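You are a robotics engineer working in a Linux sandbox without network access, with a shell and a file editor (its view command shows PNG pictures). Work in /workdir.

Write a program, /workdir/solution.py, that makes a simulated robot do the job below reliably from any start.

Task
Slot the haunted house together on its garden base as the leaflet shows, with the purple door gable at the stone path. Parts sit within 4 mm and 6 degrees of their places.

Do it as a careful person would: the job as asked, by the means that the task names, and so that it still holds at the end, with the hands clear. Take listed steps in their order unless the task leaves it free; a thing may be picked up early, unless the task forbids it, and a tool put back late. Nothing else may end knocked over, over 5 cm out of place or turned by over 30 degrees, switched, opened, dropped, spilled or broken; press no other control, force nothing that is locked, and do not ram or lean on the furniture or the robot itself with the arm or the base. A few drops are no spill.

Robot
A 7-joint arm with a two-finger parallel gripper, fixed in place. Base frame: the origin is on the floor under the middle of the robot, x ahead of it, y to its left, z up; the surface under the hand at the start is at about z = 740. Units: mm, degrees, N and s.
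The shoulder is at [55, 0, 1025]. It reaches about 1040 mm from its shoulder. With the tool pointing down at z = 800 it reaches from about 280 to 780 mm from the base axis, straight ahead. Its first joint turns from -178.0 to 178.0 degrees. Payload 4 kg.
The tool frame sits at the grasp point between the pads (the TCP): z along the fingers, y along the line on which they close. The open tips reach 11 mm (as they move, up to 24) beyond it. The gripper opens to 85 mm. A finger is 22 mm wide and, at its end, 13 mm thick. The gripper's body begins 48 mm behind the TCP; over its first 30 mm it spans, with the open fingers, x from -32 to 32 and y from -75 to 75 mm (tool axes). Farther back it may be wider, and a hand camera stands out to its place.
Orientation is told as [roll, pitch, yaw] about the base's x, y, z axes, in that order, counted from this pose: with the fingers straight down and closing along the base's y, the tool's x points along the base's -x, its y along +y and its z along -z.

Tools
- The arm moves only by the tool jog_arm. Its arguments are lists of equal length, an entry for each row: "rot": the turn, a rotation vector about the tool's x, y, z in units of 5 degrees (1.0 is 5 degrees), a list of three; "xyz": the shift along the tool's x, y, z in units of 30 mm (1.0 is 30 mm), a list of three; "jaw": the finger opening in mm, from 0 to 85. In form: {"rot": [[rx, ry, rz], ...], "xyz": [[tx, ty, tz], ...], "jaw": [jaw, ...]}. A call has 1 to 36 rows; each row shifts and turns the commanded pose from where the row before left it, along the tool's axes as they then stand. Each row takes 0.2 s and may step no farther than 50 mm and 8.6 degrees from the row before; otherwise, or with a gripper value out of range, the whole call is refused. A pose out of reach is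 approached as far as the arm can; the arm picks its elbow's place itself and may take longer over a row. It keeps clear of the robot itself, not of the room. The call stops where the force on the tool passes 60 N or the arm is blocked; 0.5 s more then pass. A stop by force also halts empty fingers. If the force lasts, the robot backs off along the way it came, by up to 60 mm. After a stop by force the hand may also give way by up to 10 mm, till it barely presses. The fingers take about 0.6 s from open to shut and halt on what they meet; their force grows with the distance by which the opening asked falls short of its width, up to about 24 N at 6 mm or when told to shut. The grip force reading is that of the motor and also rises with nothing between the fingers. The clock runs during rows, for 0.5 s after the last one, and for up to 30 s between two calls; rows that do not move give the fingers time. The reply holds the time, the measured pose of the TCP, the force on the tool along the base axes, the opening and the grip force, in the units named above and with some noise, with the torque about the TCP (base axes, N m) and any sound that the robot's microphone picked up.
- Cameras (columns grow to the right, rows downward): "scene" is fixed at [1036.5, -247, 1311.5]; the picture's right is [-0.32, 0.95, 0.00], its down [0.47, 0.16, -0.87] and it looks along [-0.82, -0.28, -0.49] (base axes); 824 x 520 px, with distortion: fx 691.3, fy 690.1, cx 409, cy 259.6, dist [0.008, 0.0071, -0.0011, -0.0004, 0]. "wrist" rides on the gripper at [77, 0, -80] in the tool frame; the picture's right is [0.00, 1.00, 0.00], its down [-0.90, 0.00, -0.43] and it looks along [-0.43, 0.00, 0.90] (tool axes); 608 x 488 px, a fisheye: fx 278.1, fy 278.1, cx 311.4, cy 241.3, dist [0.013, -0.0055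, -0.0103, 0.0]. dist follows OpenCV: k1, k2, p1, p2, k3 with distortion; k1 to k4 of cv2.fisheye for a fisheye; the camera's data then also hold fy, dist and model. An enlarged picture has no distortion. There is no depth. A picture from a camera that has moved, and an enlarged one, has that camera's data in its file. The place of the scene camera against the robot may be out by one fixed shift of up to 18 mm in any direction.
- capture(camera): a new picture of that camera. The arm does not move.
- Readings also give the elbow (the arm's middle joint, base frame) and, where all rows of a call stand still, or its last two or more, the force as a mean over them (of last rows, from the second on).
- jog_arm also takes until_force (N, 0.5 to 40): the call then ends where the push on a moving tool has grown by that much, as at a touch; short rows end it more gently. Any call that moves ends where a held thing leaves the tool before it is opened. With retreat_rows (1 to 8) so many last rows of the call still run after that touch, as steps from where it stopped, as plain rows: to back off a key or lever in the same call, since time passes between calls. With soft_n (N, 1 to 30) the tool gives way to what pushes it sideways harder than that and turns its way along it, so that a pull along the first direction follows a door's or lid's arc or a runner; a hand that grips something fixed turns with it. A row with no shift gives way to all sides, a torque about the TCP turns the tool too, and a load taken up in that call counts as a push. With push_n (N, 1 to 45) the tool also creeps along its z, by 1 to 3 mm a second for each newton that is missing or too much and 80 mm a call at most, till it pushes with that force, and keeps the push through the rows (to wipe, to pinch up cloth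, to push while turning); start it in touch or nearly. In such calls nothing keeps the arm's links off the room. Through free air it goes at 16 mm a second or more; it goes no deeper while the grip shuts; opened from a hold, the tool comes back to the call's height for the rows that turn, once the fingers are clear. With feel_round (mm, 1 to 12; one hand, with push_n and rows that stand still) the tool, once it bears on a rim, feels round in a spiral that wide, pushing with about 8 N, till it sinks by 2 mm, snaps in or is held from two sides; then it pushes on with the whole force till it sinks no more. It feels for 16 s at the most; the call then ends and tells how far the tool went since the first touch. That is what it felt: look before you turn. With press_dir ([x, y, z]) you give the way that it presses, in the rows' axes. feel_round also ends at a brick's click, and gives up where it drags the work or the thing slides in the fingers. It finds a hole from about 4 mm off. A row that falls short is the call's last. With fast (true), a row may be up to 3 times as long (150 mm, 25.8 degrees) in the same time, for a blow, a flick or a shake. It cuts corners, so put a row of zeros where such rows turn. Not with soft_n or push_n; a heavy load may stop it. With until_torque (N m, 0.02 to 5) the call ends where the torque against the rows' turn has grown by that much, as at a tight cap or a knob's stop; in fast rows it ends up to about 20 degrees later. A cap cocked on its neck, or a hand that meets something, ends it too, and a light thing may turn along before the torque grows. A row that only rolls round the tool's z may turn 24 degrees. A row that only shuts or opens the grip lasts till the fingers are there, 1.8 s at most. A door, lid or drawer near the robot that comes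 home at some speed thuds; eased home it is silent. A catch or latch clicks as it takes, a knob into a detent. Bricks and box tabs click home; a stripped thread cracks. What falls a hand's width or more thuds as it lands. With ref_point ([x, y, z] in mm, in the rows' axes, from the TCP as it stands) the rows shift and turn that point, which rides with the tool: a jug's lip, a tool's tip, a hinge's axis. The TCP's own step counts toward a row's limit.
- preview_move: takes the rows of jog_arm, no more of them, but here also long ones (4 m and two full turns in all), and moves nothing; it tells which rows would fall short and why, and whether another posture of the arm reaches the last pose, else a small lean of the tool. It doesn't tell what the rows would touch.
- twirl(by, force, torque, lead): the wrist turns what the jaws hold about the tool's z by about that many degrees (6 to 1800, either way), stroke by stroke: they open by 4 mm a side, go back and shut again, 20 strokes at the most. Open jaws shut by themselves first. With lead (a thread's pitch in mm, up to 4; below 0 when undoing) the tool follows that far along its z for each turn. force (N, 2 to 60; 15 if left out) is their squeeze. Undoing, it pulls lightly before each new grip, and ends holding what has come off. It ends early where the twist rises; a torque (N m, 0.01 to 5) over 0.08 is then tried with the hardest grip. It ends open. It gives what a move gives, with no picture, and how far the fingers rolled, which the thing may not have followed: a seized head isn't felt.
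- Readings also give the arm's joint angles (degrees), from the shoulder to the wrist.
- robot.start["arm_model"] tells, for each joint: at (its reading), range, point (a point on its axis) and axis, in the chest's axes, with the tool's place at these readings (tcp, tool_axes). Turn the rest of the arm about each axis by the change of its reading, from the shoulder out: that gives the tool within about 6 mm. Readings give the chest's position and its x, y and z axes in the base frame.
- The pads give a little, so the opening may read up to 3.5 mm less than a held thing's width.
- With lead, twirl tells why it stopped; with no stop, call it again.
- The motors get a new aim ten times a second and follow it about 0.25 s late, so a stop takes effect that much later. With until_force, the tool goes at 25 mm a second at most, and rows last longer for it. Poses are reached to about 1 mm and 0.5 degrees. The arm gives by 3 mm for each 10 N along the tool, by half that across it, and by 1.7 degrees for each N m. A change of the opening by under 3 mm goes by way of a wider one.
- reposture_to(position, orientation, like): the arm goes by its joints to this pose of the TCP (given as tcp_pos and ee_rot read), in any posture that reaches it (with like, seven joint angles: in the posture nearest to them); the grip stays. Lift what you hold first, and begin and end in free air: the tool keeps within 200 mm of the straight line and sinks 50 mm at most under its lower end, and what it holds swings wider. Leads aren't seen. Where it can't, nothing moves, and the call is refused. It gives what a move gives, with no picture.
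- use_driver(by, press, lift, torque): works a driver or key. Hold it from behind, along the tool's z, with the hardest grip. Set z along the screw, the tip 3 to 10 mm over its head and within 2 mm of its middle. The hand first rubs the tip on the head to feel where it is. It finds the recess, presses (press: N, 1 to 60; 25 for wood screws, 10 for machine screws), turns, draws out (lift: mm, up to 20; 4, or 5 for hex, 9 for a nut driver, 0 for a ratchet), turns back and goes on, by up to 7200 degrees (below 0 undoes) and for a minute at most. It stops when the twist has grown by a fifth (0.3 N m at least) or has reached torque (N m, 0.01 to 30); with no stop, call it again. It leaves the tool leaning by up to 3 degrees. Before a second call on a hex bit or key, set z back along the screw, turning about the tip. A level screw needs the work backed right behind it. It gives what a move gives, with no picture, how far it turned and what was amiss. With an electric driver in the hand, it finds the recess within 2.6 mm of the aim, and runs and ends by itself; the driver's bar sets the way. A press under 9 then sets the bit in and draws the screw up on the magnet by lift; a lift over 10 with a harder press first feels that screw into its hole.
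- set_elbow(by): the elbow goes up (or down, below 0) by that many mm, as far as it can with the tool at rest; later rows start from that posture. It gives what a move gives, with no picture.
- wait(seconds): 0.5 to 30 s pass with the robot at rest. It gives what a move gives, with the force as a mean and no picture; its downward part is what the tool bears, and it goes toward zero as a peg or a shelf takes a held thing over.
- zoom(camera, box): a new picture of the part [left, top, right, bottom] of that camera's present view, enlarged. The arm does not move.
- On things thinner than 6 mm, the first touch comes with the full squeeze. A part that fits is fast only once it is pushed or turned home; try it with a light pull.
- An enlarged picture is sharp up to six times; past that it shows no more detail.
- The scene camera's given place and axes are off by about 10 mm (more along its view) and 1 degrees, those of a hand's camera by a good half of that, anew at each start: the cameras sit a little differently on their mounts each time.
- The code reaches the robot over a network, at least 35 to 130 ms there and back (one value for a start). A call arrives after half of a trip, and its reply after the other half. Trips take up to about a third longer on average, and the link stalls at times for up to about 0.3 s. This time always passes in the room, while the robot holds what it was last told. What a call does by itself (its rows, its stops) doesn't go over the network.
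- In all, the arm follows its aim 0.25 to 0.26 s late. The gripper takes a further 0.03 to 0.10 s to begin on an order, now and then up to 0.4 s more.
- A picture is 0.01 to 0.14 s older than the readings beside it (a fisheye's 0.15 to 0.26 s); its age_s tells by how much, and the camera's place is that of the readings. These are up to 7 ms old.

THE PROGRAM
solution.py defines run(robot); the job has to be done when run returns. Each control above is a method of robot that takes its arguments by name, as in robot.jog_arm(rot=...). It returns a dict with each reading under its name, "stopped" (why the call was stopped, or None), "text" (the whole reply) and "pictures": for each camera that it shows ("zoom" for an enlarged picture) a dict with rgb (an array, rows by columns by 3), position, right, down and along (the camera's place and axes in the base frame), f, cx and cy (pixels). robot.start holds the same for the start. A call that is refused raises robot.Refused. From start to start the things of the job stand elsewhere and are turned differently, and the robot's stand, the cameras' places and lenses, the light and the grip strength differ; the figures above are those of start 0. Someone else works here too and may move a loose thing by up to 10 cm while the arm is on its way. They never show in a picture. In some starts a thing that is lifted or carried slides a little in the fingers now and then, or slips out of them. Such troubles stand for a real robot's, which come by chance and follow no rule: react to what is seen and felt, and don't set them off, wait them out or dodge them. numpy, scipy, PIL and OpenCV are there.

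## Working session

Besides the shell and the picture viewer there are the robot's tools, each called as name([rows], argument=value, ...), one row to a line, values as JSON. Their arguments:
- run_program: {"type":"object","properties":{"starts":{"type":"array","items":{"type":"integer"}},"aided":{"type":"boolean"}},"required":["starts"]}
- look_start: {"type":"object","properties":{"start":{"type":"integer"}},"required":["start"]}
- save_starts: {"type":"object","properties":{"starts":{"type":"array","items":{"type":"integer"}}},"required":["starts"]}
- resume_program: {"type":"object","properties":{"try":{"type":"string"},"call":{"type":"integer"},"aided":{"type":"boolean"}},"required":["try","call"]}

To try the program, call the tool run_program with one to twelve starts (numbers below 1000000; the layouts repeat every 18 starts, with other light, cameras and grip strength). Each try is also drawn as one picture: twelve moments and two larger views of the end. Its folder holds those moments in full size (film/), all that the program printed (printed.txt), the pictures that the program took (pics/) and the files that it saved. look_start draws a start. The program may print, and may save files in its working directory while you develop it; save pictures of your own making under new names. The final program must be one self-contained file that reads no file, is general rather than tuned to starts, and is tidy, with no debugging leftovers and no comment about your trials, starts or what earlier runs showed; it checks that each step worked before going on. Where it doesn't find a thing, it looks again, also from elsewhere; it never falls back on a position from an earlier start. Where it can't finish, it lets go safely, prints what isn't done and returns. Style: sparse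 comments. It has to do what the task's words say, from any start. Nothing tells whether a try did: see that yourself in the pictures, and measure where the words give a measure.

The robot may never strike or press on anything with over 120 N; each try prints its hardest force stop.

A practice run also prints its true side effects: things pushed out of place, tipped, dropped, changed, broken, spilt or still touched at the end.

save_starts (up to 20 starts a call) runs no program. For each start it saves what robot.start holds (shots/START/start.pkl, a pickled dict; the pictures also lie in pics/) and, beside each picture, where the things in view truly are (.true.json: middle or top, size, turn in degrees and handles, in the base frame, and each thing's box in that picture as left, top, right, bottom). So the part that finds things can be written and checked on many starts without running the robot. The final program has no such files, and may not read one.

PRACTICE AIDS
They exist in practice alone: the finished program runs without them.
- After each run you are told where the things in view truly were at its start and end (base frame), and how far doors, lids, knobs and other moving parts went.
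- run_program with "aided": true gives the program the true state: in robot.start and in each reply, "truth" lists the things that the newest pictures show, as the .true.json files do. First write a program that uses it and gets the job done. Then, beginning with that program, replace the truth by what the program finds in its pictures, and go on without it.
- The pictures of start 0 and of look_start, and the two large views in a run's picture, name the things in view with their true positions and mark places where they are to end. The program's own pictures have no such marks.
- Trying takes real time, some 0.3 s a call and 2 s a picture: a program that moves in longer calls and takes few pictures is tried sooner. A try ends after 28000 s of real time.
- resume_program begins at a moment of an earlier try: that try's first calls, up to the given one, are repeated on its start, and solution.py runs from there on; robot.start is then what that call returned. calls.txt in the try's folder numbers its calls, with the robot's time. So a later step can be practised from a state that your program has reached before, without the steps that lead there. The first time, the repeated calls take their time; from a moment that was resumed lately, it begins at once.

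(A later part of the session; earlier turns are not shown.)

```bash
cd /workdir; cat dev/arm.py; cat dev/mk.py; cat dev/tail.py
```

```text
# ---------------------------------------------------------------- moving

DOWN = pose(turn=(180, 0, 0))
REACH = 730.0
GIVE = np.array([0.15, 0.15, 0.3])


class Trouble(Exception):
    pass


def tilt_of(T):
    return np.degrees(np.arccos(np.clip(-T[2, 2], -1, 1)))


def upward(T):
    """A frame at the tool whose y is the tool's and whose z is as near to straight up as the pads allow."""
    x = np.cross(T[:3, 1], (0, 0, 1))
    frame = T.copy()
    frame[:3, 0], frame[:3, 2] = x / norm(x), np.cross(x / norm(x), T[:3, 1])
    return frame


def lifted(T, height):
    return pose(height * upward(T)[:3, 2]) @ T


class Arm:
    def __init__(self, robot):
        self.robot, self.now = robot, robot.start
        self.offset = np.zeros(3)
        self.jaw = min(85.0, self.now['opening'])
        self.aim = self.T
        model = self.now['arm_model']
        self.shoulder = np.array([*model['point'][0][:2], 0]) + self.now['chest position']
        self.hand = norm(np.subtract(model['tcp'], model['point'][5]))
        self.links = norm(np.diff(model['point'][1::2], axis=0))
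        self.lens = inv(self.T) @ View(self.now['pictures']['wrist'], None).given

    @property
    def T(self):
        """The measured pose of the tool, in the frame in which the wrist camera's place is given."""
        T = pose(self.now['tcp_pos'] + self.offset)
        T[:3, :3] = Rotation.from_euler('xyz', self.now['ee_rot'], degrees=True).as_matrix() @ np.diag([-1, 1, -1])
        return T

    def align(self, tools, lenses):
        """Separates the camera's place on the hand from the offset between the two readings."""
        A = np.vstack([np.c_[T[:3, :3], np.eye(3)] for T in tools] + [np.c_[np.zeros((3, 3)), 0.1 * np.eye(3)]])
        b = np.concatenate([L[:3, 3] - T[:3, 3] for T, L in zip(tools, lenses)] + [np.zeros(3)])
        x = np.linalg.lstsq(A, b, rcond=None)[0]
        self.lens[:3, 3] = x[:3]
        self.offset = self.offset + x[3:]
        self.aim = pose(x[3:]) @ self.aim

    def stretch(self, T):
        return norm(T[:3, 3] - self.hand * T[:3, 2] - self.shoulder)

    def bend(self, T):
        """The angle between the forearm and the tool, with the elbow up."""
        wrist = T[:3, 3] - self.hand * T[:3, 2] - self.shoulder
        upper, fore, span = *self.links, norm(wrist)
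        slope = np.arcsin(wrist[2] / span) - np.arccos(np.clip((span ** 2 + fore ** 2 - upper ** 2) / (2 * span * fore), -1, 1))
        return np.degrees(np.arccos(np.r_[np.cos(slope) * wrist[:2] / norm(wrist[:2]), np.sin(slope)] @ T[:3, 2]))

    def twist(self, T):
        """How far the wrist is rolled from having the camera on the far side."""
        return wrap(bearing(T[:, 1]) + 90 - bearing(T[:3, 3] - self.shoulder))

    def drawn_in(self, T, limit=REACH - 8):
        wrist = T[:3, 3] - self.hand * T[:3, 2] - self.shoulder
        excess = norm(wrist[:2]) - np.sqrt(max(limit ** 2 - wrist[2] ** 2, 0))
        return pose((*(-wrist[:2] / norm(wrist[:2]) * max(excess, 0)), 0)) @ T

    def rows(self, poses):
        steps = [inv(a) @ b for a, b in zip([self.aim] + poses, poses)]
        return dict(rot=[(turn_of(s) / 5).tolist() for s in steps], xyz=[(s[:3, 3] / 30).tolist() for s in steps],
                    jaw=[float(self.jaw)] * len(steps))

    def can_pass(self, poses):
        legs = [self.path(a, b, 200, eased=False) for a, b in zip([self.aim] + poses, poses)]
        try:
            reply = self.robot.preview_move(**self.rows([T for leg in legs for T in leg[::-1][::len(leg) // 6 + 1][::-1]]))
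        except self.robot.Refused:
            return False
        print('    preview', reply['text'][:150])  #DEBUG
        return 'fall short' not in reply['text']

    def jog(self, poses, **options):
        """Runs through these poses. Returns why it stopped, if it did."""
        for k in range(0, len(poses), 36):
            chain = [self.aim] + poses[k:k + 36]
            self.now = self.robot.jog_arm(**self.rows(chain[1:]), **options)
            stop, self.aim = self.now['stopped'], chain[-1]
            if not stop and 'out of reach' in self.now['text']:
                stop = 'at the limit of its reach'
            if 'push_n' in options:
                self.aim = self.T @ pose(-GIVE * (self.now['contact_force'] @ self.T[:3, :3]))
            elif stop and 'as much as was asked' in stop:
                line = np.linspace(chain[0][:3, 3], chain[-1][:3, 3], 1000)
                self.aim = pose(line[norm(line - self.T[:3, 3]).argmin()] - self.aim[:3, 3]) @ self.aim
            elif stop or norm(self.T[:3, 3] - self.aim[:3, 3]) > 8:
                self.aim = self.T
            if stop:
                return stop
        return None

    def path(self, a, b, step, eased=True):
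        """Poses from a to b, rolling the way that keeps the wrist off its stop."""
        swing = self.twist(b) - self.twist(a) + wrap(bearing(b[:3, 3] - self.shoulder) - bearing(a[:3, 3] - self.shoulder))
        rest = turn_of(inv(a) @ flat(0, 0, 0, -swing) @ b)
        n = max(norm(b[:3, 3] - a[:3, 3]) / step, (abs(swing) + norm(rest)) / 8)
        n = int(n * 1.25 + 3 if eased else n + 1)
        speed = np.minimum(1, np.minimum(np.arange(n) + 0.3, np.arange(n)[::-1] + 0.1) / 1.7) if eased else np.ones(n)
        poses = []
        for t in np.cumsum(speed) / speed.sum():
            T = flat(0, 0, 0, t * swing) @ a @ pose(turn=t * rest)
            T[:3, 3] = a[:3, 3] + t * (b[:3, 3] - a[:3, 3])
            poses.append(T)
        return poses

    def follow(self, poses):
        stop = self.jog(poses + poses[-1:])
        if stop:
            raise Trouble('the arm was ' + stop)

    def move(self, T, step=30):
        self.follow(self.path(self.aim, T, step))

    def travel(self, T):
        """Rises to the height of T and goes across, or goes across first if T is lower."""
        rise = T[2, 3] - self.aim[2, 3]
        corner = raised(self.aim, rise) if rise > 0 else raised(T, -rise)
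        legs = [(self.aim, corner), (corner, T)] if abs(rise) > 4 else [(self.aim, T)]
        limit = max(REACH - 8, min(self.stretch(self.aim), REACH), min(self.stretch(T), REACH))
        self.follow([self.drawn_in(P, limit) for a, b in legs for P in self.path(a, b, 40)])

    def creep(self, T, force, step=5):
        """Goes straight to T unless something is touched first. Returns whether it was."""
        stop = self.jog(self.path(self.aim, T, step, eased=False), until_force=force)
        if stop and 'as much as was asked' not in stop:
            raise Trouble('the arm was ' + stop)
        return bool(stop)

    def settle(self, T, point=(0, 0, 0), within=0.6, tries=8):
        """Brings a point that rides with the tool to where T puts it."""
        for attempt in range(tries):
            askew = inv(T) @ self.T
            askew[:3, 3] = 0
            goal = T if norm(turn_of(askew)) > 0.6 else T @ pose(point - carry(askew, point))
            miss = carry(self.T, point) - carry(T, point)
            if norm(turn_of(askew)) < 0.6 and norm(miss[:2]) < within * (1 + attempt / 8) and abs(miss[2]) < 1.5:
                return
            if attempt:
                slip = inv(self.aim) @ self.T
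                self.aim = self.aim @ pose(0.5 * slip[:3, 3], turn_of(slip) * (abs(turn_of(slip)) > 0.33))
            if self.jog(self.path(self.aim, goal, 5, eased=False) + [goal @ pose((0, 0, 0.02))], until_force=5):
                return

    def straighten(self):
        """Leaves a posture with the shoulder thrown back or the elbow swung out."""
        joints = self.now['joint angles']
        if joints[1] < 0 or abs(joints[2]) > 50:
            way = bearing(self.T[:3, 3] - self.shoulder)
            T = flat(*self.shoulder[:2], 1080, way) @ flat(420, 0, 0) @ DOWN
            turn = Rotation.from_matrix(T[:3, :3] @ np.diag([-1, 1, -1])).as_euler('xyz', degrees=True)
            try:
                self.now = self.robot.reposture_to(position=T[:3, 3].tolist(), orientation=turn.tolist(),
                                                   like=[float(way), 15, 0, 85, 0, 80, 0])
                self.aim = self.T
            except self.robot.Refused as refusal:
                print('Keeping the first posture:', refusal)

    def grip(self, opening):
        self.jaw = opening
        self.jog([self.aim])
        return self.now['opening']


#!/usr/bin/env python3
"""mk.py final | mk.py "dict(...)" [run call]"""
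import sys,glob,pickle,zlib,base64,py_compile
src='\n\n'.join(open(f'/workdir/dev/{f}.py').read().strip()+'\n' for f in ('vision','arm','job'))
a=sys.argv[1:]
if a and a[0]=='final': src=''.join(l for l in src.splitlines(True) if '#DEBUG' not in l)
else:
    opt=eval(a[0]) if a else {}
    if len(a)>1:
        d=a[1] if '/' in a[1] else glob.glob(f'/workdir/runs/{a[1]}*')[0]; L={e['n']:e for e in pickle.load(open(d+'/log.pkl','rb'))}
        n=int(a[2]); opt.update(n=n,state=base64.b64encode(zlib.compress(L[n+1]['state'])).decode())
    src+=open('/workdir/dev/tail.py').read().replace('OPTIONS',repr(opt))
open('/workdir/solution.py','w').write(src); py_compile.compile('/workdir/solution.py',doraise=True)


# ======== debugging only
import base64, pickle, time, traceback, zlib
np.set_printoptions(suppress=True, linewidth=200)
_LOG, _TXT, _JOB = [], [], []
_OPT = dict(OPTIONS)


def _pack(j):
    index = lambda t: 'arm' if t is j.arm else things.index(t) if t is not None else None
    things = j.world + [p for p in j.parts if p not in j.world]
    place = lambda p: p and (index(p.stand), p.local, p.depth, p.stage)
    return dict(mount=j.wrist.mount, cast=j.wrist.cast, T=j.arm.T, opening=j.arm.now['opening'],
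                arm={k: v for k, v in j.arm.__dict__.items() if k not in ('robot', 'now')},
                whole={k: v for k, v in j.whole.picture.items() if k != 'rgb'}, shape=j.whole.rgb.shape,
                things=[(t.kind, t.local, index(t.parent), t in j.world, (index(t.rack), t.slot, t.stage, t.fallen) if isinstance(t, Part) else None) for t in things],
                table=j.table, back=j.back, lost=index(j.lost), held=index(j.held), grasp=j.grasp and tuple(j.grasp), origin=place(j.origin), first_hold=j.first_hold)


def _unpack(s, robot):
    j = Job.__new__(Job)
    j.robot, j.wrist, j.arm = robot, Camera(), Arm.__new__(Arm)
    j.arm.__dict__.update(s['arm'], robot=robot, now=robot.start)
    j.wrist.mount, j.wrist.cast = s['mount'], s['cast']
    j.whole = View(dict(s['whole'], rgb=np.zeros(s['shape'])), j.wrist)
    things = [Part(k, l) if extra else Thing(k, l) for k, l, _, _, extra in s['things']]
    get = lambda i: j.arm if i == 'arm' else things[i] if i is not None else None
    place = lambda p: p and Place(get(p[0]), *p[1:])
    for t, (_, _, parent, _, extra) in zip(things, s['things']):
        t.parent = get(parent)
        if extra:
            t.rack, t.slot, t.stage, t.fallen = get(extra[0]), *extra[1:]
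    j.world, j.parts = [t for t, r in zip(things, s['things']) if r[3]], [t for t in things if isinstance(t, Part)]
    j.base, j.table, j.back, j.lost, j.held, j.setbacks = things[0], s['table'], s['back'], get(s['lost']), get(s['held']), 0
    j.grasp, j.origin, j.first_hold = s['grasp'] and Grasp(*s['grasp']), place(s['origin']), s['first_hold']
    for k, v in _OPT.get('attrs', {}).items():
        setattr(j, k, v)
    return j


class _Spy:
    def __init__(self, robot):
        self._r, self.start, self.Refused, self.n, self.last = robot, robot.start, robot.Refused, _OPT.get('n', 0), robot.start

    def __getattr__(self, name):
        def call(**kw):
            state = pickle.dumps(_pack(_JOB[-1]))
            r = getattr(self._r, name)(**kw)
            self.n += 1
            if 'tcp_pos' in r:
                self.last = r
            if r.get('stopped') and 'as much as was asked' not in r['stopped']:
                print('    !!', r['stopped'])
            for line in r['text'].split('\n'):
                if any(w in line for w in ('sound', 'heard', 'micro', 'thud', 'click')):
                    print('    !!', self.n, line[:250])
            _LOG.append(dict(state=state, n=self.n, name=name, kw=kw, last={k: v for k, v in self.last.items() if k not in ('pictures', 'text', 'truth')}, text=r['text'],
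                             truth=r.get('truth'), pic={c: {k: v for k, v in p.items() if k != 'rgb'} for c, p in r.get('pictures', {}).items()}))
            return r
        return call


_NAMES = {'tree': 'bare tree', 'side': 'house side', 'roof': 'house roof'}


def hook(job, p):
    truth = _LOG[-1]['truth'] if _LOG else None
    mid = carry(p.T, p.middle)
    ts = [t for t in truth or [] if t['name'] == _NAMES.get(p.kind, p.kind)]
    if ts:
        t = min(ts, key=lambda t: norm(mid - t['centre']))
        d = (mid - job.arm.offset - t['centre']) @ p.T[:3, :3]
        tilt = np.degrees(np.arccos(min(1, p.T[2, 2])))
        print('     truth: est-true', d.round(1), 'tilt est/true', round(tilt, 1), t['tilt'], '<<<<<' if norm(d) > 2.2 or abs(tilt - t['tilt']) > 1.6 else '')


_print = print
_spy = None


def print(*a):
    line = f'[{_spy.n if _spy else 0} {_spy.last.get("t", 0) if _spy else 0:.0f}s] ' + ' '.join(str(x) for x in a)
    _TXT.append(line)
    if _OPT.get('loud') or str(a[0]).startswith(('Setback', 'Setting', 'Stopped', 'Not in', 'The house', 'DROP')):
        _print(line)


def _sabotage(job):
    """Practice drops: lets go of a part at a chosen point."""
    drops = _OPT.get('drops')
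    if not drops:
        return
    key = tuple(np.round(job.base.T[:2, 3]))
    rng = np.random.default_rng(int(abs(job.wrist.mount[0, 3]) * 1e4) + _OPT.get('seed', 0))
    kinds = [drops[rng.integers(len(drops))]] if _OPT.get('one') else list(drops)
    for kind in _OPT.get('skip', []):
        STEPS.remove(kind)
    if _OPT.get('one') == 'only':
        STEPS[:] = {'window gable': STEPS[:1], 'door gable': STEPS[:2], 'side': STEPS[:4], 'roof': STEPS[:5]}.get(kinds[0], kinds)
    insert = job.insert

    def dropping(place):
        part, arm = job.held, job.arm
        if part.kind in kinds and place.stage == SEATED:
            kinds.remove(part.kind)
            a, b = arm.aim, place.stand.T @ place.local @ inv(part.local)
            legs = [(a, job.over(a)), (job.over(a), job.over(b)), (job.over(b), raised(b, place.depth + 12))]
            leg, t = _OPT.get('leg', rng.integers(3)), _OPT.get('t', rng.uniform(0.1, 0.9))
            for p, q in legs[:leg]:
                arm.travel(q)
            path = arm.path(*legs[leg], 10, eased=False)
            arm.travel(arm.drawn_in(path[int(t * len(path))] @ pose(turn=rng.normal(0, 2.5, 3))))
            print('DROP', part.kind, leg, round(t, 2), carry(part.T, (0, 0, 0)).round())
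            arm.jaw = 12 + job.grasp.width
            arm.jog([arm.aim] * 5)
            arm.grip(0)
        return insert(place)
    job.insert = dropping


_init, _survey = Job.__init__, Job.survey


def _new_init(self, robot):
    _JOB.append(self)
    if 'state' in _OPT:
        self.__dict__.update(_unpack(pickle.loads(zlib.decompress(base64.b64decode(_OPT['state']))), robot).__dict__)
        self.arm.aim = self.arm.T
    else:
        _init(self, robot)


def _new_survey(self):
    if 'state' not in _OPT:
        _survey(self)
    if 'steps' in _OPT:
        STEPS[:] = _OPT['steps']
    _sabotage(self)


Job.__init__, Job.survey = _new_init, _new_survey
_run = run


def run(robot):
    global _spy
    _spy = _Spy(robot)
    t = time.time()
    try:
        _run(_spy)
    except Exception:
        print('Stopped', traceback.format_exc())
    finally:
        pickle.dump(_LOG, open('log.pkl', 'wb'))
        open('dbg.txt', 'w').write('\n'.join(_TXT) + '\n')
        _print('real', round(time.time() - t), 'cpu', round(time.process_time()))
```

```bash
cd /workdir; sed -n 1,300p dev/job.py
```

```text
# ---------------------------------------------------------------- grasps and places

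Grasp = namedtuple('Grasp', 'tool width opening by_edges')
Place = namedtuple('Place', 'stand local depth stage')
SEATED, RACKED, ON_END, LAID, LOOSE = range(5)

STEPS = ['window gable', 'door gable', 'side', 'side', 'roof', 'ghost', 'tree']
RACKS = [[('window gable', 75, 0), ('tree', 0, 0), ('side', -75, -12)],
         [('door gable', 75, 0), ('side', 0, -12), ('ghost', -75, 0)]]
HOUSE = flat(-28, 18, 0)
SEATS = {**{kind: [flat(x, y, 0)] for kind, (x, y, _) in SLOTS.items()},
         'roof': [HOUSE @ flat(0, 0, 55.9, yaw) for yaw in (0, 180)],
         'side': [HOUSE @ flat(x, 0, 0, yaw) for x in (-42, 42) for yaw in (90, -90)]}
SEAT_DEPTH = {'side': 80, 'roof': 8}
SLOT_DEPTH = 11.5
HOLD_AT = {'window gable': 94, 'door gable': 94, 'side': 66, 'roof': 94, 'ghost': 43, 'tree': 62}
# For a plate that lies flat: its width across the edges, and from where on upright and tilted fingers fit beside it.
EDGE_HOLDS = {'window gable': (79.4, (72, -22.5), 72), 'door gable': (79.4, (72, -22.5), 72),
              'side': (70, (-11,), 8), 'ghost': (30, (36, -1.5), 36), 'tree': (13.3, (13,), 25.5)}
LAYING_SPOTS = {'base': [(x, y) for x in (-50, 0, 35, 70) for y in (-40, 0, 40)],
                'rack': [(x, y) for x in (-25, 0, 25) for y in (-60, 0, 60)]}
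FREE_SPOTS = {'base': [(0, 15), (30, -10), (60, -10), (85, -10), (10, -55), (-60, -55), (60, 62)],
              'rack': [(x, y) for x in (-35, 0, 35) for y in (-50, -37, 37, 50)]}


def grasps(kind, fallen):
    """The ways to hold a part: by its faces or the chimney, and once it has fallen also by its edges."""
    width, most = 20 if kind == 'roof' else 4, 56 if fallen else 32
    ways = [Grasp(flat(0, 0, HOLD_AT[kind], yaw) @ DOWN @ pose(turn=(0, lean, 0)), width, width + 28, False)
            for yaw in range(0, 360, 90 if kind == 'roof' else 180) for lean in range(-most, most + 1, 4)]
    if fallen and kind != 'roof':
        width, upright, tilted = EDGE_HOLDS[kind]
        tips = [pose((start + 22, 0, 0)) for start in upright]
        tips += [pose((tilted + 4 / np.tan(np.radians(tilt)), 0, 0), (0, tilt, 0)) for tilt in range(30, 61, 5)]
        ends = [pose((0, 0, 35), (0, turn, 0)) for turn in (90, -90)] if kind == 'side' else [np.eye(4)]
        for lying in [end @ flat(0, 0, 0, face) @ UPRIGHT @ flat(0, 0, -2, 90) for end in ends for face in (0, 180)]:
            for tip, start in zip(tips, upright + (tilted,) * len(tips)):
                across = 40 if start < -20 else width
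                ways += [Grasp(lying @ tip @ flat(-11, 0, tip_of(across), yaw) @ DOWN, across, min(across + 12, 85), True)
                         for yaw in (0, 180)]
    return ways


def shortfall(part, place):
    """How far a part's lowest point is from where a place would have it, in the stand's axes."""
    foot = foot_of(part, place)
    return carry(inv(place.stand.T) @ part.T, foot) - carry(place.local, foot)


def foot_of(part, place):
    heights = carry(place.local, part.corners)[:, 2]
    return part.corners[heights < heights.min() + 1].mean(0)


class Part(Thing):
    def __init__(self, kind, local, rack=None):
        super().__init__(kind, local, rack)
        self.rack, self.slot, self.stage, self.fallen = rack, local, RACKED, False

    def sits_in(self, place, within=3):
        there = carry(place.stand.T @ place.local, self.corners)
        return norm(there - carry(self.T, self.corners)).max() < within


# ---------------------------------------------------------------- the job

LEVEL = [15, 15, 0, 0, 0, 10]


class Job:
    def __init__(self, robot):
        self.robot, self.arm, self.wrist = robot, Arm(robot), Camera()
        self.whole = View(robot.start['pictures']['wrist'], self.wrist)
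        self.world, self.parts, self.table, self.setbacks = [], [], 740.0, 0
        self.base = self.back = self.lost = None
        self.held = self.grasp = self.origin = self.first_hold = None

    # -- looking

    def picture(self, points=None):
        """A wrist picture: the whole view, or enlarged round these points."""
        blockers = hand_shape(self.arm.T, self.arm.now['opening'])
        if points is None:
            return View(self.robot.capture(camera='wrist')['pictures']['wrist'], self.wrist, blockers)
        size = self.whole.size
        uv = self.whole.project(points, self.arm.T @ self.arm.lens @ self.wrist.mount)
        low, high = np.clip([uv.min(0), uv.max(0)], size / 2 - 190, size / 2 + 190)
        half = max((high - low).max() / 2 + 8, 50)
        middle = np.clip((low + high) / 2, half, size - half)
        box = [int(v) for v in (*(middle - half), *(middle + half))]
        return View(self.robot.zoom(camera='wrist', box=box)['pictures']['zoom'], self.wrist, blockers)

    def close_up(self, thing, margin=10):
        points = np.vstack([carry(t.T, t.corners) for t in family(thing, self.world)])
        return self.picture(np.vstack([points + margin * d for d in np.r_[np.eye(3)[:2], -np.eye(3)[:2]]]))

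    def overlook(self, centre, out, aside, twist, lean=0, height=205):
        """Takes the hand to a viewpoint, given along and across the line from the shoulder to centre."""
        ray = flat(*centre[:2], self.table + THICK, bearing(centre[:2] - self.arm.shoulder[:2]))
        self.arm.travel(self.over(ray @ flat(out, aside, height, twist) @ DOWN @ pose(turn=(0, lean, 0)), REACH - 30))

    def place_by_colour(self, thing, views, centre, radius, cell=4.0):
        """Shifts and turns a thing over the table to where its colours match best. Returns the score."""
        hinge, rows = thing.hinge, []
        for member in family(thing, self.world):
            some = patches(member.kind)
            if member is not thing:
                some = some[(some[:, 3] >= 0) & (some[:, 2] > 12)]
            rows.append(np.c_[carry(inv(hinge) @ member.T, some[:, :3]), some[:, 3]])
        found, score = search(views, np.vstack(rows), centre, hinge[2, 3], radius, cell)
        thing.local = found @ inv(hinge) @ thing.T
        return score

    def refine(self, thing, views, spreads):
        for spread in spreads:
            vote(views, thing, self.world, spread)
        return fit(views, thing, self.world, LEVEL, [2, 1.5, 1, 1])

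    def find(self, thing, views, centre, radius):
        """Searches the views for a thing that has kept its height and tilt."""
        before = thing.T
        score, share = self.place_by_colour(thing, views, centre, radius), self.refine(thing, views, (14, 5))
        print(f'find {thing.kind} {score:.2f} {share:.2f}', vector_of(thing.T).round(1))  #DEBUG
        if score < 0.2 or share < 0.45:
            thing.local = before
        return thing.local is not before

    def seek(self, thing, radius):
        """Looks for a thing from several viewpoints round its last known place."""
        centre = thing.T[:3, 3]
        for out, aside in [(-0.4, 0), (-0.3, 0.5), (-0.3, -0.5), (-0.8, 0), (0, 0.9), (0, -0.9)]:
            self.overlook(centre, out * radius, aside * radius, np.clip(self.arm.twist(self.arm.T), -90, 90), height=240)
            if self.find(thing, [self.picture()], centre, radius):
                return
        raise Trouble(f'the {thing.kind} was not found')

    def relocate(self, thing):
        """Measures a thing on the table again. Returns whether it was about where it was expected."""
        before = thing.T
        share = self.refine(thing, [self.close_up(thing)], (5,))
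        print(f'  relocate {thing.kind} {share:.2f}', vector_of(inv(before) @ thing.T).round(2))  #DEBUG
        if share > 0.5:
            return True
        thing.local = before
        if not self.find(thing, [self.picture()], before[:2, 3], 140):
            self.seek(thing, 180)
            return False
        change = vector_of(inv(before) @ thing.T)
        return norm(change[:3]) < 6 and norm(change[3:]) < 4

    def calibrate(self):
        """Looks at the base from five viewpoints, to measure it and the camera's place on the hand together."""
        arm, base = self.arm, self.base
        centre, wide, close, tools = base.T[:3, 3], [], [], []
        stations = [(-110, 110, 100), (-85, 80, 0, 0, 180), (-40, 0, 0, 22), (-85, -80, 0, 0, 180), (-110, -110, -100)]
        for station in stations[::1 if arm.twist(arm.T) > 0 else -1]:
            self.overlook(centre, *station)
            wide.append(self.picture())
            if not close:
                self.place_by_colour(base, wide, centre, 200)
            close.append(self.close_up(base, 20))
            tools.append(arm.T)
        arm.align(tools, [v.given for v in close])
        self.place_by_colour(base, wide, centre, 200)
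        lawn = carry(base.T, [row[:3] for row in patches('base') if row[3] == COLOUR['green']])
        self.wrist.cast = np.median([tint(v.sample(v.project(lawn))) for v in wide], (0, 1)) - TINTS[COLOUR['green']]
        share = fit(close, base, self.world, [20, 20, 15, 0, 0, 10], [16, 12, 8, 4, 2, 1, 1], with_mount=True)
        print('calib', round(share, 2), vector_of(base.T).round(2), vector_of(self.wrist.mount).round(2), arm.offset.round(2), self.wrist.cast.round(2))  #DEBUG
        if share > 0.72:
            return wide
        self.wrist.mount, self.wrist.cast = np.eye(4), 0
        base.local = flat(*base.T[:2, 3], centre[2], bearing(base.T[:, 0]))
        return None

    def survey(self):
        """Finds the base, both racks with their parts, and the roof."""
        arm, scene = self.arm, View(self.robot.start['pictures']['scene'], Camera())
        base = self.base = Thing('base', flat(0, 0, self.table + THICK))
        self.world.append(base)
        self.place_by_colour(base, [scene], arm.shoulder, 850, 8)
        arm.straighten()
        views = self.calibrate()
        for radius in (200, 500, 500):
            if not views:
                centre, views = base.T[:3, 3], []
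                for aside in (-0.5, 0, 0.5):
                    self.overlook(centre, -150, aside * radius, 0, height=280)
                    views.append(self.picture())
                self.place_by_colour(base, views, centre, radius)
                views = self.calibrate()
        if not views:
            raise Trouble('the garden base was not found')
        self.table, centre = base.T[2, 3] - THICK, base.T[:3, 3]
        racks = [Thing('rack', pose(centre)) for _ in RACKS]
        groups = [[rack] + [Part(kind, flat(0, y, z), rack) for kind, y, z in load] for rack, load in zip(racks, RACKS)]
        for group in groups + [[Part('roof', flat(*centre[:2], self.table))]]:
            self.world += group
            if not self.find(group[0], views, centre, 450):
                self.seek(group[0], 450)
        self.parts = [thing for thing in self.world if isinstance(thing, Part)]
        # The racks flank the base and the leaflet stands behind it.
        self.back = flat(*centre[:2], self.table, bearing(racks[0].T[:3, 3] - racks[1].T[:3, 3]))
        if carry(inv(self.back), arm.shoulder)[1] > 0:
            self.back = self.back @ flat(0, 0, 0, 180)

    def guesses(self, part, views, centre, radius):
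        """Rounds of poses in which a lost part may have come to rest, the likelier first."""
        def resting(turns, heights):
            poses = []
            for turn in turns:
                for height in heights:
                    part.local = raised(turn, self.table + height - carry(turn, part.corners)[:, 2].min())
                    poses.append((self.place_by_colour(part, views, centre, radius, 3.0), part.T))
            return [T for _, T in sorted(poses, key=lambda p: -p[0])[:6]]

        yield [place.stand.T @ place.local for place in self.places(part, ON_END)]
        if part.kind == 'roof':
            yield resting([np.eye(4)], (0, THICK / 2, THICK, 75, 90))
            yield resting([pose(turn=t) for a in (20, 45) for t in ((a, 0, 0), (0, a, 0))], (0, THICK, 50))
        else:
            yield resting([UPRIGHT], (0, THICK / 2, THICK))
            yield resting([pose(turn=(90 - slope, 0, 0)) @ pose(turn=(0, spin, 0))
                           for slope in (25, 50, 75) for spin in (0, 90, 180)], (0, THICK, THICK + 60))

    def locate(self, part):
        """Finds a part that was dropped or is not as it was left, and notes how it stands or lies."""
        centre = part.hinge[:3, 3]
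        for radius, aside in ((150, 60), (280, 160), (400, 280)):
            views = []
            for out, side in ((-80, -1), (-10, 0), (-80, 1)):
                self.overlook(centre, out, side * aside, 0, height=235)
                views.append(self.picture())
            for stand in self.world:
                before = stand.local
                if not isinstance(stand, Part) and self.refine(stand, views, (5,)) < 0.5:
                    stand.local = before
            self.world.append(part)
            for poses in self.guesses(part, views, centre, radius):
                fits = []
                for part.local in poses:
                    fits.append((fit(views, part, self.world, [8, 8, 8, 15, 15, 10], [6, 4, 3, 2, 1.5, 1]), part.local))
                share, part.local = max(fits, key=lambda f: f[0])
                print(f'guess {part.kind}', np.round([f[0] for f in fits], 2), vector_of(part.hinge)[:3].round(1))  #DEBUG
                if share > 0.4 and self.inspect(part):
                    return
            self.world.remove(part)
        part.local = pose(centre - part.middle)
        raise Trouble(f'the {part.kind} was not found again')

    def inspect(self, part):
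        """Measures a loose part closely from two sides. Returns whether it is really there."""
        views = []
        for aside in (70, -70):
            self.overlook(part.hinge[:3, 3], -70, aside, 0, height=160)
            views.append(self.close_up(part, 15))
        for slack in (6, 3):
            share = fit(views, part, self.world, [slack] * 3 + [2 * slack] * 3, [slack / 1.5, 2, 1, 1])
        print(f'inspect {part.kind} {share:.2f}', vector_of(part.hinge)[:3].round(1), part.T[:3, 1:3].T.round(2).tolist())  #DEBUG
        hook(self, part)  #DEBUG
        if share < 0.55:
            return False
        part.stage, part.fallen = LOOSE, True
        for place in self.places(part, LAID):
            if part.sits_in(place):
                part.parent, part.local, part.stage = place.stand, place.local, place.stage
                break
        return True

    # -- planning

    def free(self, points, *skip):
        return points[:, 2].min() > self.table and not any(
            prism.holds(thing.T, points, 2.5) for thing in self.world if thing not in skip for prism in thing.prisms)

    def room_for(self, T, opening, *skip):
        """Whether the hand can come down to T."""
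        points = hand_points(opening)
        return all(self.free(carry(lifted(T, height), points), *skip) for height in (3.2, 25, 50, 80))

    def strain(self, T):
        """A cost that grows with the tool's tilt and towards the limits of the arm's reach and of its wrist's roll."""
        stretch, twist, tilt = self.arm.stretch(T), abs(self.arm.twist(T)), tilt_of(T)
        _, behind, height = carry(inv(self.back) @ T, (0, 0, -self.arm.hand))
        return (1.5 * max(stretch - REACH + 25, 0) + 10 * max(stretch - REACH, 0) + 50 * (stretch > REACH)
                + 0.05 * twist + 2 * max(twist - 140, 0) + 100 * max(twist - 170, 0)
                + 10 * max(self.arm.bend(T) - 110, 0) + 0.5 * tilt + 1.5 * max(tilt - 45, 0) + (tilt > 25) * max(behind - 80 - 0.4 * height, 0))

    def places(self, part, stage):
        """The places that would bring a part nearer to its seat than it is at this stage."""
        taken = [p.local[:3, 3] for p in self.parts if p.kind == part.kind and p.stage == SEATED and p is not part]
        flips = [flat(0, 0, 0, yaw) for yaw in ((0, 180) if part.fallen else (0,))]
        places = [Place(self.base, seat @ flip, SEAT_DEPTH.get(part.kind, SLOT_DEPTH), SEATED)
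                  for seat in SEATS[part.kind] for flip in flips if all(norm(seat[:3, 3] - p) > 20 for p in taken)]
        if part.kind == 'roof':
            return places
        places += [Place(part.rack, part.slot @ flip, SLOT_DEPTH, RACKED) for flip in flips]
        if part.kind == 'side':
            places += [Place(part.rack, part.slot @ flip @ pose((0, 0, 51), (0, turn, 0)) @ pose((0, 0, -35)), SLOT_DEPTH, ON_END)
                       for flip in flips for turn in (90, -90)]
        if stage > LAID:
```

```bash
cd /workdir; sed -n 300,600p dev/job.py
```

```text
        if stage > LAID:
            lying = pose(turn=(90 * np.sign(part.T[2, 1]), 0, 0)) @ pose(-part.middle)
            places += [Place(stand, flat(x, y, 2, yaw) @ lying, 0, LAID) for stand in self.world
                       for x, y in LAYING_SPOTS.get(stand.kind, []) for yaw in range(0, 360, 30)]
        return [place for place in places if place.stage < stage]

    def moves(self, part, T, stage):
        """The grasps and places by which a part at T can be brought on, the easiest first."""
        takes = [(self.strain(lifted(T @ g.tool, 20)), g) for g in grasps(part.kind, part.fallen) if tilt_of(T @ g.tool) < 61]
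        if stage >= LAID:
            takes = [(cost, g) for cost, g in takes
                     if self.arm.stretch(T @ g.tool) < REACH and self.room_for(T @ g.tool, g.opening, part)]
        options = []
        for place in self.places(part, stage):
            for cost, grasp in takes:
                give = place.stand.T @ place.local @ grasp.tool
                if tilt_of(give) < 61 and (grasp.by_edges or place.stage != LAID):
                    cost += self.strain(raised(give, place.depth + 12)) + 40 * place.stage
                    if part.kind == 'roof':
                        cost += 2 * tilt_of(give) + 25 * abs(grasp.tool[0, 1])
                    options.append((cost, grasp, place, give))
        dead_ends = []
        for cost, grasp, place, give in sorted(options, key=lambda o: o[0]):
            there = place.stand.T @ place.local
            if any(place is p for p in dead_ends):
                continue
            if place.stage == LAID and not self.room_to_lie(part, there):
                dead_ends.append(place)
            elif self.room_for(give, grasp.opening, part) and self.room_for(T @ grasp.tool, grasp.opening, part):
                if place.stage <= RACKED or next(self.moves(part, there, place.stage), (np.inf,))[0] < 200:
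                    yield cost, grasp, place
                else:
                    dead_ends.append(place)

    def room_to_lie(self, part, T):
        points = carry(T, np.vstack([part.prisms[0].edges[:, :3], patches(part.kind)[:, :3]]))
        return all(self.free(points + (0, 0, height), part) for height in (5, 25, 50, 80))

    def plan(self, kind):
        """The part of this kind to handle next, how to hold it and where to put it."""
        waiting = [p for p in self.parts if p.kind == kind and p.stage != SEATED]
        options = []
        for part in [p for p in waiting if p.stage == max(q.stage for q in waiting)]:
            for _, (cost, grasp, place) in zip(range(12), self.moves(part, part.T, part.stage)):
                take, give = part.T @ grasp.tool, place.stand.T @ place.local @ grasp.tool
                if not part.fallen or self.arm.can_pass([self.over(take), self.arm.drawn_in(take, REACH), self.over(take),
                                                         self.over(give), self.arm.drawn_in(give, REACH)]):
                    options.append((cost, part, grasp, place))
                    print(f'plan {kind} cost {cost:.0f} stage {part.stage}>{place.stage} on {place.stand.kind} edges {grasp.by_edges} {grasp.width}', 'tilt', round(tilt_of(take)), round(tilt_of(give)), 'cam', round(take[2, 0], 1), 'stretch', round(self.arm.stretch(take)), round(self.arm.stretch(give)), 'twist', round(self.arm.twist(take)), round(self.arm.twist(give)))  #DEBUG
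                    break
        if not options:
            raise Trouble(f'there is no room for the hand at the {kind}')
        return min(options, key=lambda o: o[0])[1:]

    def over(self, T, limit=REACH - 8):
        """T, or the pose above it at which the hand and its load clear everything on the way there."""
        top = max([self.table + THICK + 122] + [carry(t.T, t.corners)[:, 2].max() for t in self.world if t is not self.held])
        points = np.array([(x, 0, z) for x, z in ((-11, 30), (11, 30), (95, -70))], float)
        if self.held:
            points = np.vstack([points, carry(self.held.local, self.held.corners)])
        hang = max(-(points @ P[2, :3]).min() for P in self.arm.path(self.arm.aim, T, 200, eased=False))
        return self.arm.drawn_in(raised(T, max(0, top + hang + 14 - T[2, 3])), limit)

    # -- handling

    def approach(self, stand, local, rise):
        """Comes down to rise above a tool pose that is given on a stand. False if the stand has been moved."""
        arm = self.arm
        arm.travel(self.over(lifted(stand.T @ local, rise)))
        if not self.relocate(stand):
            return False
        goal = arm.drawn_in(lifted(stand.T @ local, rise), REACH)
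        if arm.aim[2, 3] - goal[2, 3] < 8:
            return True
        if arm.creep(goal, 5):
            arm.move(raised(arm.aim, 15), 8)
        return self.relocate(stand)

    def draw_near(self, stand, T):
        """If the tool pose T on a stand is out of reach, slides the stand closer under the fingertips."""
        arm = self.arm
        if arm.stretch(T) <= REACH or stand.kind not in FREE_SPOTS:
            return False
        shift = arm.drawn_in(T, REACH - 6)[:3, 3] - T[:3, 3]
        spots = [flat(x, y, 0, yaw) @ DOWN @ pose(turn=(0, lean, 0)) @ pose((0, 0, -tip_of(0)))
                 for yaw in (0, 90, 180, 270) for lean in (-24, -12, 0, 12, 24) for x, y in FREE_SPOTS[stand.kind]]
        spots.sort(key=lambda s: self.strain(raised(stand.T @ s, 30)) + 0.3 * norm(s[:2, 3]))
        spot = next((s for s in spots if self.room_for(stand.T @ s, 20, stand)), None)
        if spot is None or arm.stretch(stand.T @ spot) > REACH:
            raise Trouble(f'the {stand.kind} is out of reach')
        print('slide', stand.kind, shift.round(1), vector_of(spot @ inv(DOWN)).round())  #DEBUG
        arm.jaw = 0
        if self.approach(stand, spot, 70):
            if arm.creep(raised(stand.T @ spot, -5), 3, 4) and arm.T[2, 3] < (stand.T @ spot)[2, 3] + 6:
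                goal = pose(shift * (1 + 3 / norm(shift))) @ arm.aim
                arm.jog([arm.aim] * 4 + arm.path(arm.aim, goal, max(2, norm(shift) / 30), eased=False), push_n=6)
                stand.local = pose(shift) @ stand.local
            arm.move(raised(arm.aim, 15), 8)
            arm.travel(self.over(arm.aim))
            self.relocate(stand)
        return True

    def headroom(self, part, T):
        """How far the tool has to rise from T for the fingertips to be well clear of a part."""
        return carry(inv(upward(T)) @ part.T, part.corners)[:, 2].max() + 36

    def reach_for(self, kind):
        """Plans a move and brings the open hand over the part."""
        for _ in range(10):
            part, grasp, place = self.plan(kind)
            stand, take = part.parent or part, part.T @ grasp.tool
            if (self.draw_near(place.stand, raised(place.stand.T @ place.local @ grasp.tool, place.depth + 12))
                    or self.draw_near(stand, raised(take, 20))):
                continue
            self.arm.jaw = grasp.opening
            if self.approach(stand, inv(stand.T) @ take, self.headroom(part, take)):
                return part, grasp, place
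        raise Trouble(f'the {kind} could not be approached')

    def pick(self, part, grasp):
        arm, goal = self.arm, part.T @ grasp.tool
        above = lifted(goal, 7 * grasp.by_edges)
        blocked = arm.creep(above, 6)
        if not blocked:
            arm.settle(above, within=0.8, tries=5)
            if grasp.by_edges and arm.creep(lifted(arm.aim, -9), 2, 1):
                blocked = arm.T[2, 3] > goal[2, 3] + 3.5
        print('  at grip', blocked, vector_of(inv(upward(goal)) @ upward(arm.T)).round(2), arm.now['contact_force'])  #DEBUG
        if blocked or abs(arm.grip(0) - grasp.width) > 0.15 * grasp.width + 1.5:
            self.lose(part)
            raise Trouble(f'the grip missed the {part.kind}')
        print('  grip', arm.now['opening'], arm.now['gripper_force'], arm.now['contact_force'])  #DEBUG
        self.held, self.grasp = part, grasp
        self.origin = Place(part.parent, part.local, SLOT_DEPTH, part.stage)
        part.put(part.T, arm)
        self.square_in_pads()
        self.measure_hold(moved=False)
        self.first_hold = part.local
        arm.creep(lifted(arm.aim, 17), 8, 4)
        self.measure_hold()
        if norm(carry(part.local @ inv(self.first_hold), (0, 0, 0))) > 8:
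            raise Trouble(f'the {part.kind} slid in the fingers')

    def square_in_pads(self):
        """Puts the held part in the nearest pose that the flat pads allow."""
        hold = self.held.local
        k = np.argmax(abs(hold[1, :3]))
        square = np.cross(hold[:3, k] * np.sign(hold[1, k]), (0, 1, 0))
        centre = carry(hold, self.grasp.tool[:3, 3])
        self.held.local = pose(centre * (1, 0, 1), np.degrees(square)) @ pose(-centre) @ hold

    def measure_hold(self, moved=True):
        """Measures where the part is in the fingers, allowing for a slide or a swing since it was gripped."""
        arm, part = self.arm, self.held
        if abs(arm.now['opening'] - self.grasp.width) > 0.15 * self.grasp.width + 1.5:
            raise Trouble(f'the {part.kind} slipped')
        before = part.T
        seen = carry(before, part.corners[(carry(part.local, part.corners)[:, 0] > 5) | self.grasp.by_edges])
        view, holds = self.picture(np.vstack([seen, seen - (0, 0, 15)])), [part.local]
        if self.grasp.by_edges:
            hinge, slack, reaches = arm.T @ pose((0, 0, tip_of(self.grasp.width))), [2, 0.5, 2, 3, 5, 3], [4, 2, 1, 0.7]
            if moved:
                holds += [inv(arm.T) @ hinge @ pose(turn=(0, swing, 0)) @ inv(hinge) @ arm.T @ self.first_hold
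                          for swing in range(-48, 49, 8)]
        else:
            hinge, reaches = upward(arm.T), [1.8, 1, 0.6, 0.5]
            slack = [3] * 6 if part.kind == 'roof' else [0.7, 0.3, 1.5 if moved else 0.3, 0.3, 0.7, 0.3]
            if moved:
                holds += [inv(arm.T) @ lifted(arm.T, -slide) @ self.first_hold for slide in range(0, 34, 3)]
        fits = []
        for part.local in holds:
            share = fit([view], part, self.world, slack, reaches, hinge)
            fits.append((share - 0.004 * norm(carry(part.T, part.middle) - carry(before, part.middle)), part.local))
        share, part.local = max(fits, key=lambda f: f[0])
        print(f'  hold {share:.2f}', np.round([f[0] for f in fits], 2), vector_of(inv(hinge) @ part.T @ inv(before) @ hinge).round(2))  #DEBUG
        hook(self, part)  #DEBUG

    def insert(self, place):
        """Lowers the held part into a place until it is both felt and seen to be at the bottom."""
        arm, part, stand = self.arm, self.held, place.stand
        nudges, near = [0, 0, 0.8, -0.8, 1.5, -1.5, 0, 0], False
        for _ in range(14):
            near = self.relocate(stand) if near else self.approach(stand, place.local @ inv(part.local), place.depth + 12)
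            if not near:
                continue
            self.measure_hold()
            goal = stand.T @ place.local @ pose((0, nudges.pop(0), 0)) @ inv(part.local)
            entry = raised(goal, place.depth + 3)
            if arm.stretch(entry) > REACH + 4:
                raise Trouble(f'the place of the {part.kind} is out of reach')
            if not arm.creep(entry, 4) and place.depth:
                arm.settle(entry, carry(part.local, foot_of(part, place)))
            print('  entry', shortfall(part, place).round(2), turn_of(inv(stand.T @ place.local) @ part.T).round(2))  #DEBUG
            bottom = raised(arm.aim, goal[2, 3] - arm.T[2, 3])
            touched = place.depth > 30 and arm.creep(raised(bottom, 12), 4, 3) or arm.creep(raised(bottom, -7), 4, 1.5)
            print('  down', touched, shortfall(part, place).round(2), arm.now['contact_force'])  #DEBUG
            if touched:
                near = self.relocate(stand)
                self.measure_hold()
                miss = shortfall(part, place)
                print('  seated', near, miss.round(2))  #DEBUG
                if near and (norm(miss[:2]) < 3 or not place.depth) and abs(miss[2]) < 4.5:
                    return
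            arm.move(raised(arm.aim, place.depth + 10 - shortfall(part, place)[2]), 8)
            if not nudges:
                break
        raise Trouble(f'the {part.kind} would not go in')

    def release(self):
        arm, part = self.arm, self.held
        part.put(part.T, None)
        self.held = None
        arm.grip(min(self.grasp.opening, arm.now['opening'] + 20))
        if self.grasp.by_edges:
            arm.move(arm.aim @ pose((0, 0, -30)), 8)
        arm.move(arm.drawn_in(lifted(arm.aim, max(self.headroom(part, arm.aim) + 4, 10)), REACH), 15)

    def leave_in(self, place):
        """Lets go of the part and checks that it stays."""
        arm, part = self.arm, self.held
        self.release()
        part.parent, part.local, part.stage = place.stand, place.local, place.stage
        if place.stage != LAID:
            across = part.T[:3, 1] * np.sign(part.T[:3, 1] @ (arm.shoulder - part.T[:3, 3]))
            upright = flat(*part.hinge[:3, 3], bearing(arm.aim[:, 1]) + 90) @ DOWN
            arm.travel(self.over(pose(60 * across) @ (upright if tilt_of(arm.aim) > 33 else arm.aim)))
            self.relocate(place.stand)
            share = fit([self.close_up(part)], part, self.world, [1, 1, 1, 1.5, 1.5, 1], [3, 1.5, 1, 1])
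            print(f'  check {share:.2f}', vector_of(inv(place.local) @ part.local).round(2))  #DEBUG
            if share > 0.45 and part.sits_in(place):
                part.local = place.local
                return
        self.lose(part)

    def lose(self, part):
        part.put(part.T, None)
        self.world.remove(part)
        self.lost, self.held, part.stage = part, None, LOOSE

    def empty_hand(self):
        """Puts a part that is still held back where it came from, and takes the open hand up."""
        arm, part = self.arm, self.held
        if part and self.origin.stand and arm.now['opening'] > 2:
            try:
                if norm(shortfall(part, self.origin)) > 4:
                    self.insert(self.origin)
                return self.leave_in(self.origin)
            except Trouble as trouble:
                print(f'Setting the {part.kind} down:', trouble)
        if self.held and arm.now['opening'] > 2:
            back = (self.origin.stand.T if self.origin.stand else np.eye(4)) @ self.origin.local @ inv(self.first_hold)
            arm.travel(self.over(back))
            arm.creep(arm.drawn_in(raised(back, -3), REACH), 4, 3)
            self.release()
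            self.lose(part)
        elif self.held:
            self.lose(part)
        if arm.jaw == 0:
            arm.grip(min(arm.now['opening'] + 20, 85))
        arm.travel(self.over(arm.aim))

    def undone(self):
        seated = [part.kind for part in self.parts if part.stage == SEATED]
        return [kind for i, kind in enumerate(STEPS) if STEPS[:i + 1].count(kind) > seated.count(kind)]

    def assemble(self):
        """Takes the steps in their order; a part that goes astray is found and brought back first."""
        for _ in range(40):
            if not self.undone():
                break
            try:
                if self.held or self.lost:
                    self.empty_hand()
                if self.lost:
                    self.locate(self.lost)
                    self.lost = None
                else:
                    part, grasp, place = self.reach_for(self.undone()[0])
                    self.pick(part, grasp)
                    self.insert(place)
                    self.leave_in(place)
            except Trouble as trouble:
                print('Setback:', trouble)
                self.setbacks += 1
                if self.setbacks > 8:
                    break


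def run(robot):
    job = Job(robot)
    try:
        job.survey()
        job.assemble()
        job.empty_hand()
        job.overlook(job.base.T[:3, 3], -150, 0, 0, height=260)
    except Trouble as trouble:
        print('Stopped:', trouble)
    print('Not in place: ' + ', '.join(job.undone()) if job.undone() else 'The house is together.')
```

```bash
cd /workdir; python3 dev/mk.py "dict()" && wc -l solution.py
```

```text
1406 solution.py
```

run_program(starts=[13,7], aided=true)

```text
start 13: the program ran to its end; ended at 936 s after 539 calls; force stops 0; side effects: none; picture: runs/014_start13/film.png
truly, at the start (base frame, mm): garden base middle [224.0, -608.0, 748.0], turned 174.0 degrees; door gable middle [425.0, -582.0, 811.0], turned 175.0 degrees; window gable middle [7.0, -584.0, 811.0], turned 177.0 degrees; bare tree middle [11.0, -509.0, 796.0], turned 177.0 degrees; ghost middle [439.0, -433.0, 778.0], turned 175.0 degrees; house side middle [432.0, -508.0, 779.0], turned 175.0 degrees; house side middle [15.0, -434.0, 779.0], turned 177.0 degrees; house roof middle [199.0, -409.0, 789.0], turned -82.0 degrees; slotted block middle [11.0, -509.0, 748.0], turned 177.0 degrees
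truly, at the end (base frame, mm): garden base middle [222.0, -598.0, 748.0], turned 177.0 degrees; door gable middle [251.0, -579.0, 811.0], turned 177.0 degrees; window gable middle [247.0, -655.0, 811.0], turned 177.0 degrees; bare tree middle [153.0, -624.0, 796.0], turned 178.0 degrees; ghost middle [164.0, -547.0, 778.0], turned 177.0 degrees; house side middle [207.0, -615.0, 791.0], turned 87.0 degrees; house side middle [291.0, -619.0, 791.0], turned -93.0 degrees; house roof middle [249.0, -617.0, 860.0], turned -3.0 degrees; slotted block middle [12.0, -508.0, 748.0], turned 178.0 degrees; slotted block middle [432.0, -508.0, 748.0], turned 175.0 degrees; leaflet middle [181.0, -843.0, 873.0], turned 171.0 degrees
[201 363s] Setback: the side would not go in
[325 587s] Setback: the side would not go in
[539 936s] The house is together.
real 1474 cpu 175

start 7: the program ran to its end; ended at 394 s after 239 calls; force stops 0; side effects: none; picture: runs/014_start7/film.png
truly, at the start (base frame, mm): garden base middle [315.0, -518.0, 748.0], turned -5.0 degrees; door gable middle [541.0, -521.0, 811.0], turned 178.0 degrees; window gable middle [124.0, -526.0, 811.0], turned -174.0 degrees; bare tree middle [116.0, -451.0, 796.0], turned -174.0 degrees; ghost middle [546.0, -371.0, 778.0], turned 178.0 degrees; house side middle [543.0, -446.0, 779.0], turned 178.0 degrees; house side middle [107.0, -377.0, 779.0], turned -174.0 degrees; house roof middle [343.0, -332.0, 789.0], turned -154.0 degrees; slotted block middle [116.0, -451.0, 748.0], turned -174.0 degrees; leaflet middle [334.0, -748.0, 873.0], turned 175.0 degrees; slotted block middle [543.0, -446.0, 748.0], turned 178.0 degrees
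truly, at the end (base frame, mm): garden base middle [316.0, -517.0, 748.0], turned -5.0 degrees; door gable middle [286.0, -534.0, 811.0], turned -5.0 degrees; window gable middle [292.0, -459.0, 811.0], turned -5.0 degrees; bare tree middle [386.0, -493.0, 796.0], turned -5.0 degrees; ghost middle [371.0, -570.0, 778.0], turned -5.0 degrees; house side middle [247.0, -493.0, 791.0], turned 85.0 degrees; house side middle [331.0, -500.0, 791.0], turned 85.0 degrees; house roof middle [289.0, -497.0, 860.0], turned 175.0 degrees; slotted block middle [116.0, -452.0, 748.0], turned -174.0 degrees; slotted block middle [543.0, -446.0, 748.0], turned 178.0 degrees; leaflet middle [334.0, -748.0, 873.0], turned 175.0 degrees
[239 394s] The house is together.
real 570 cpu 66
```

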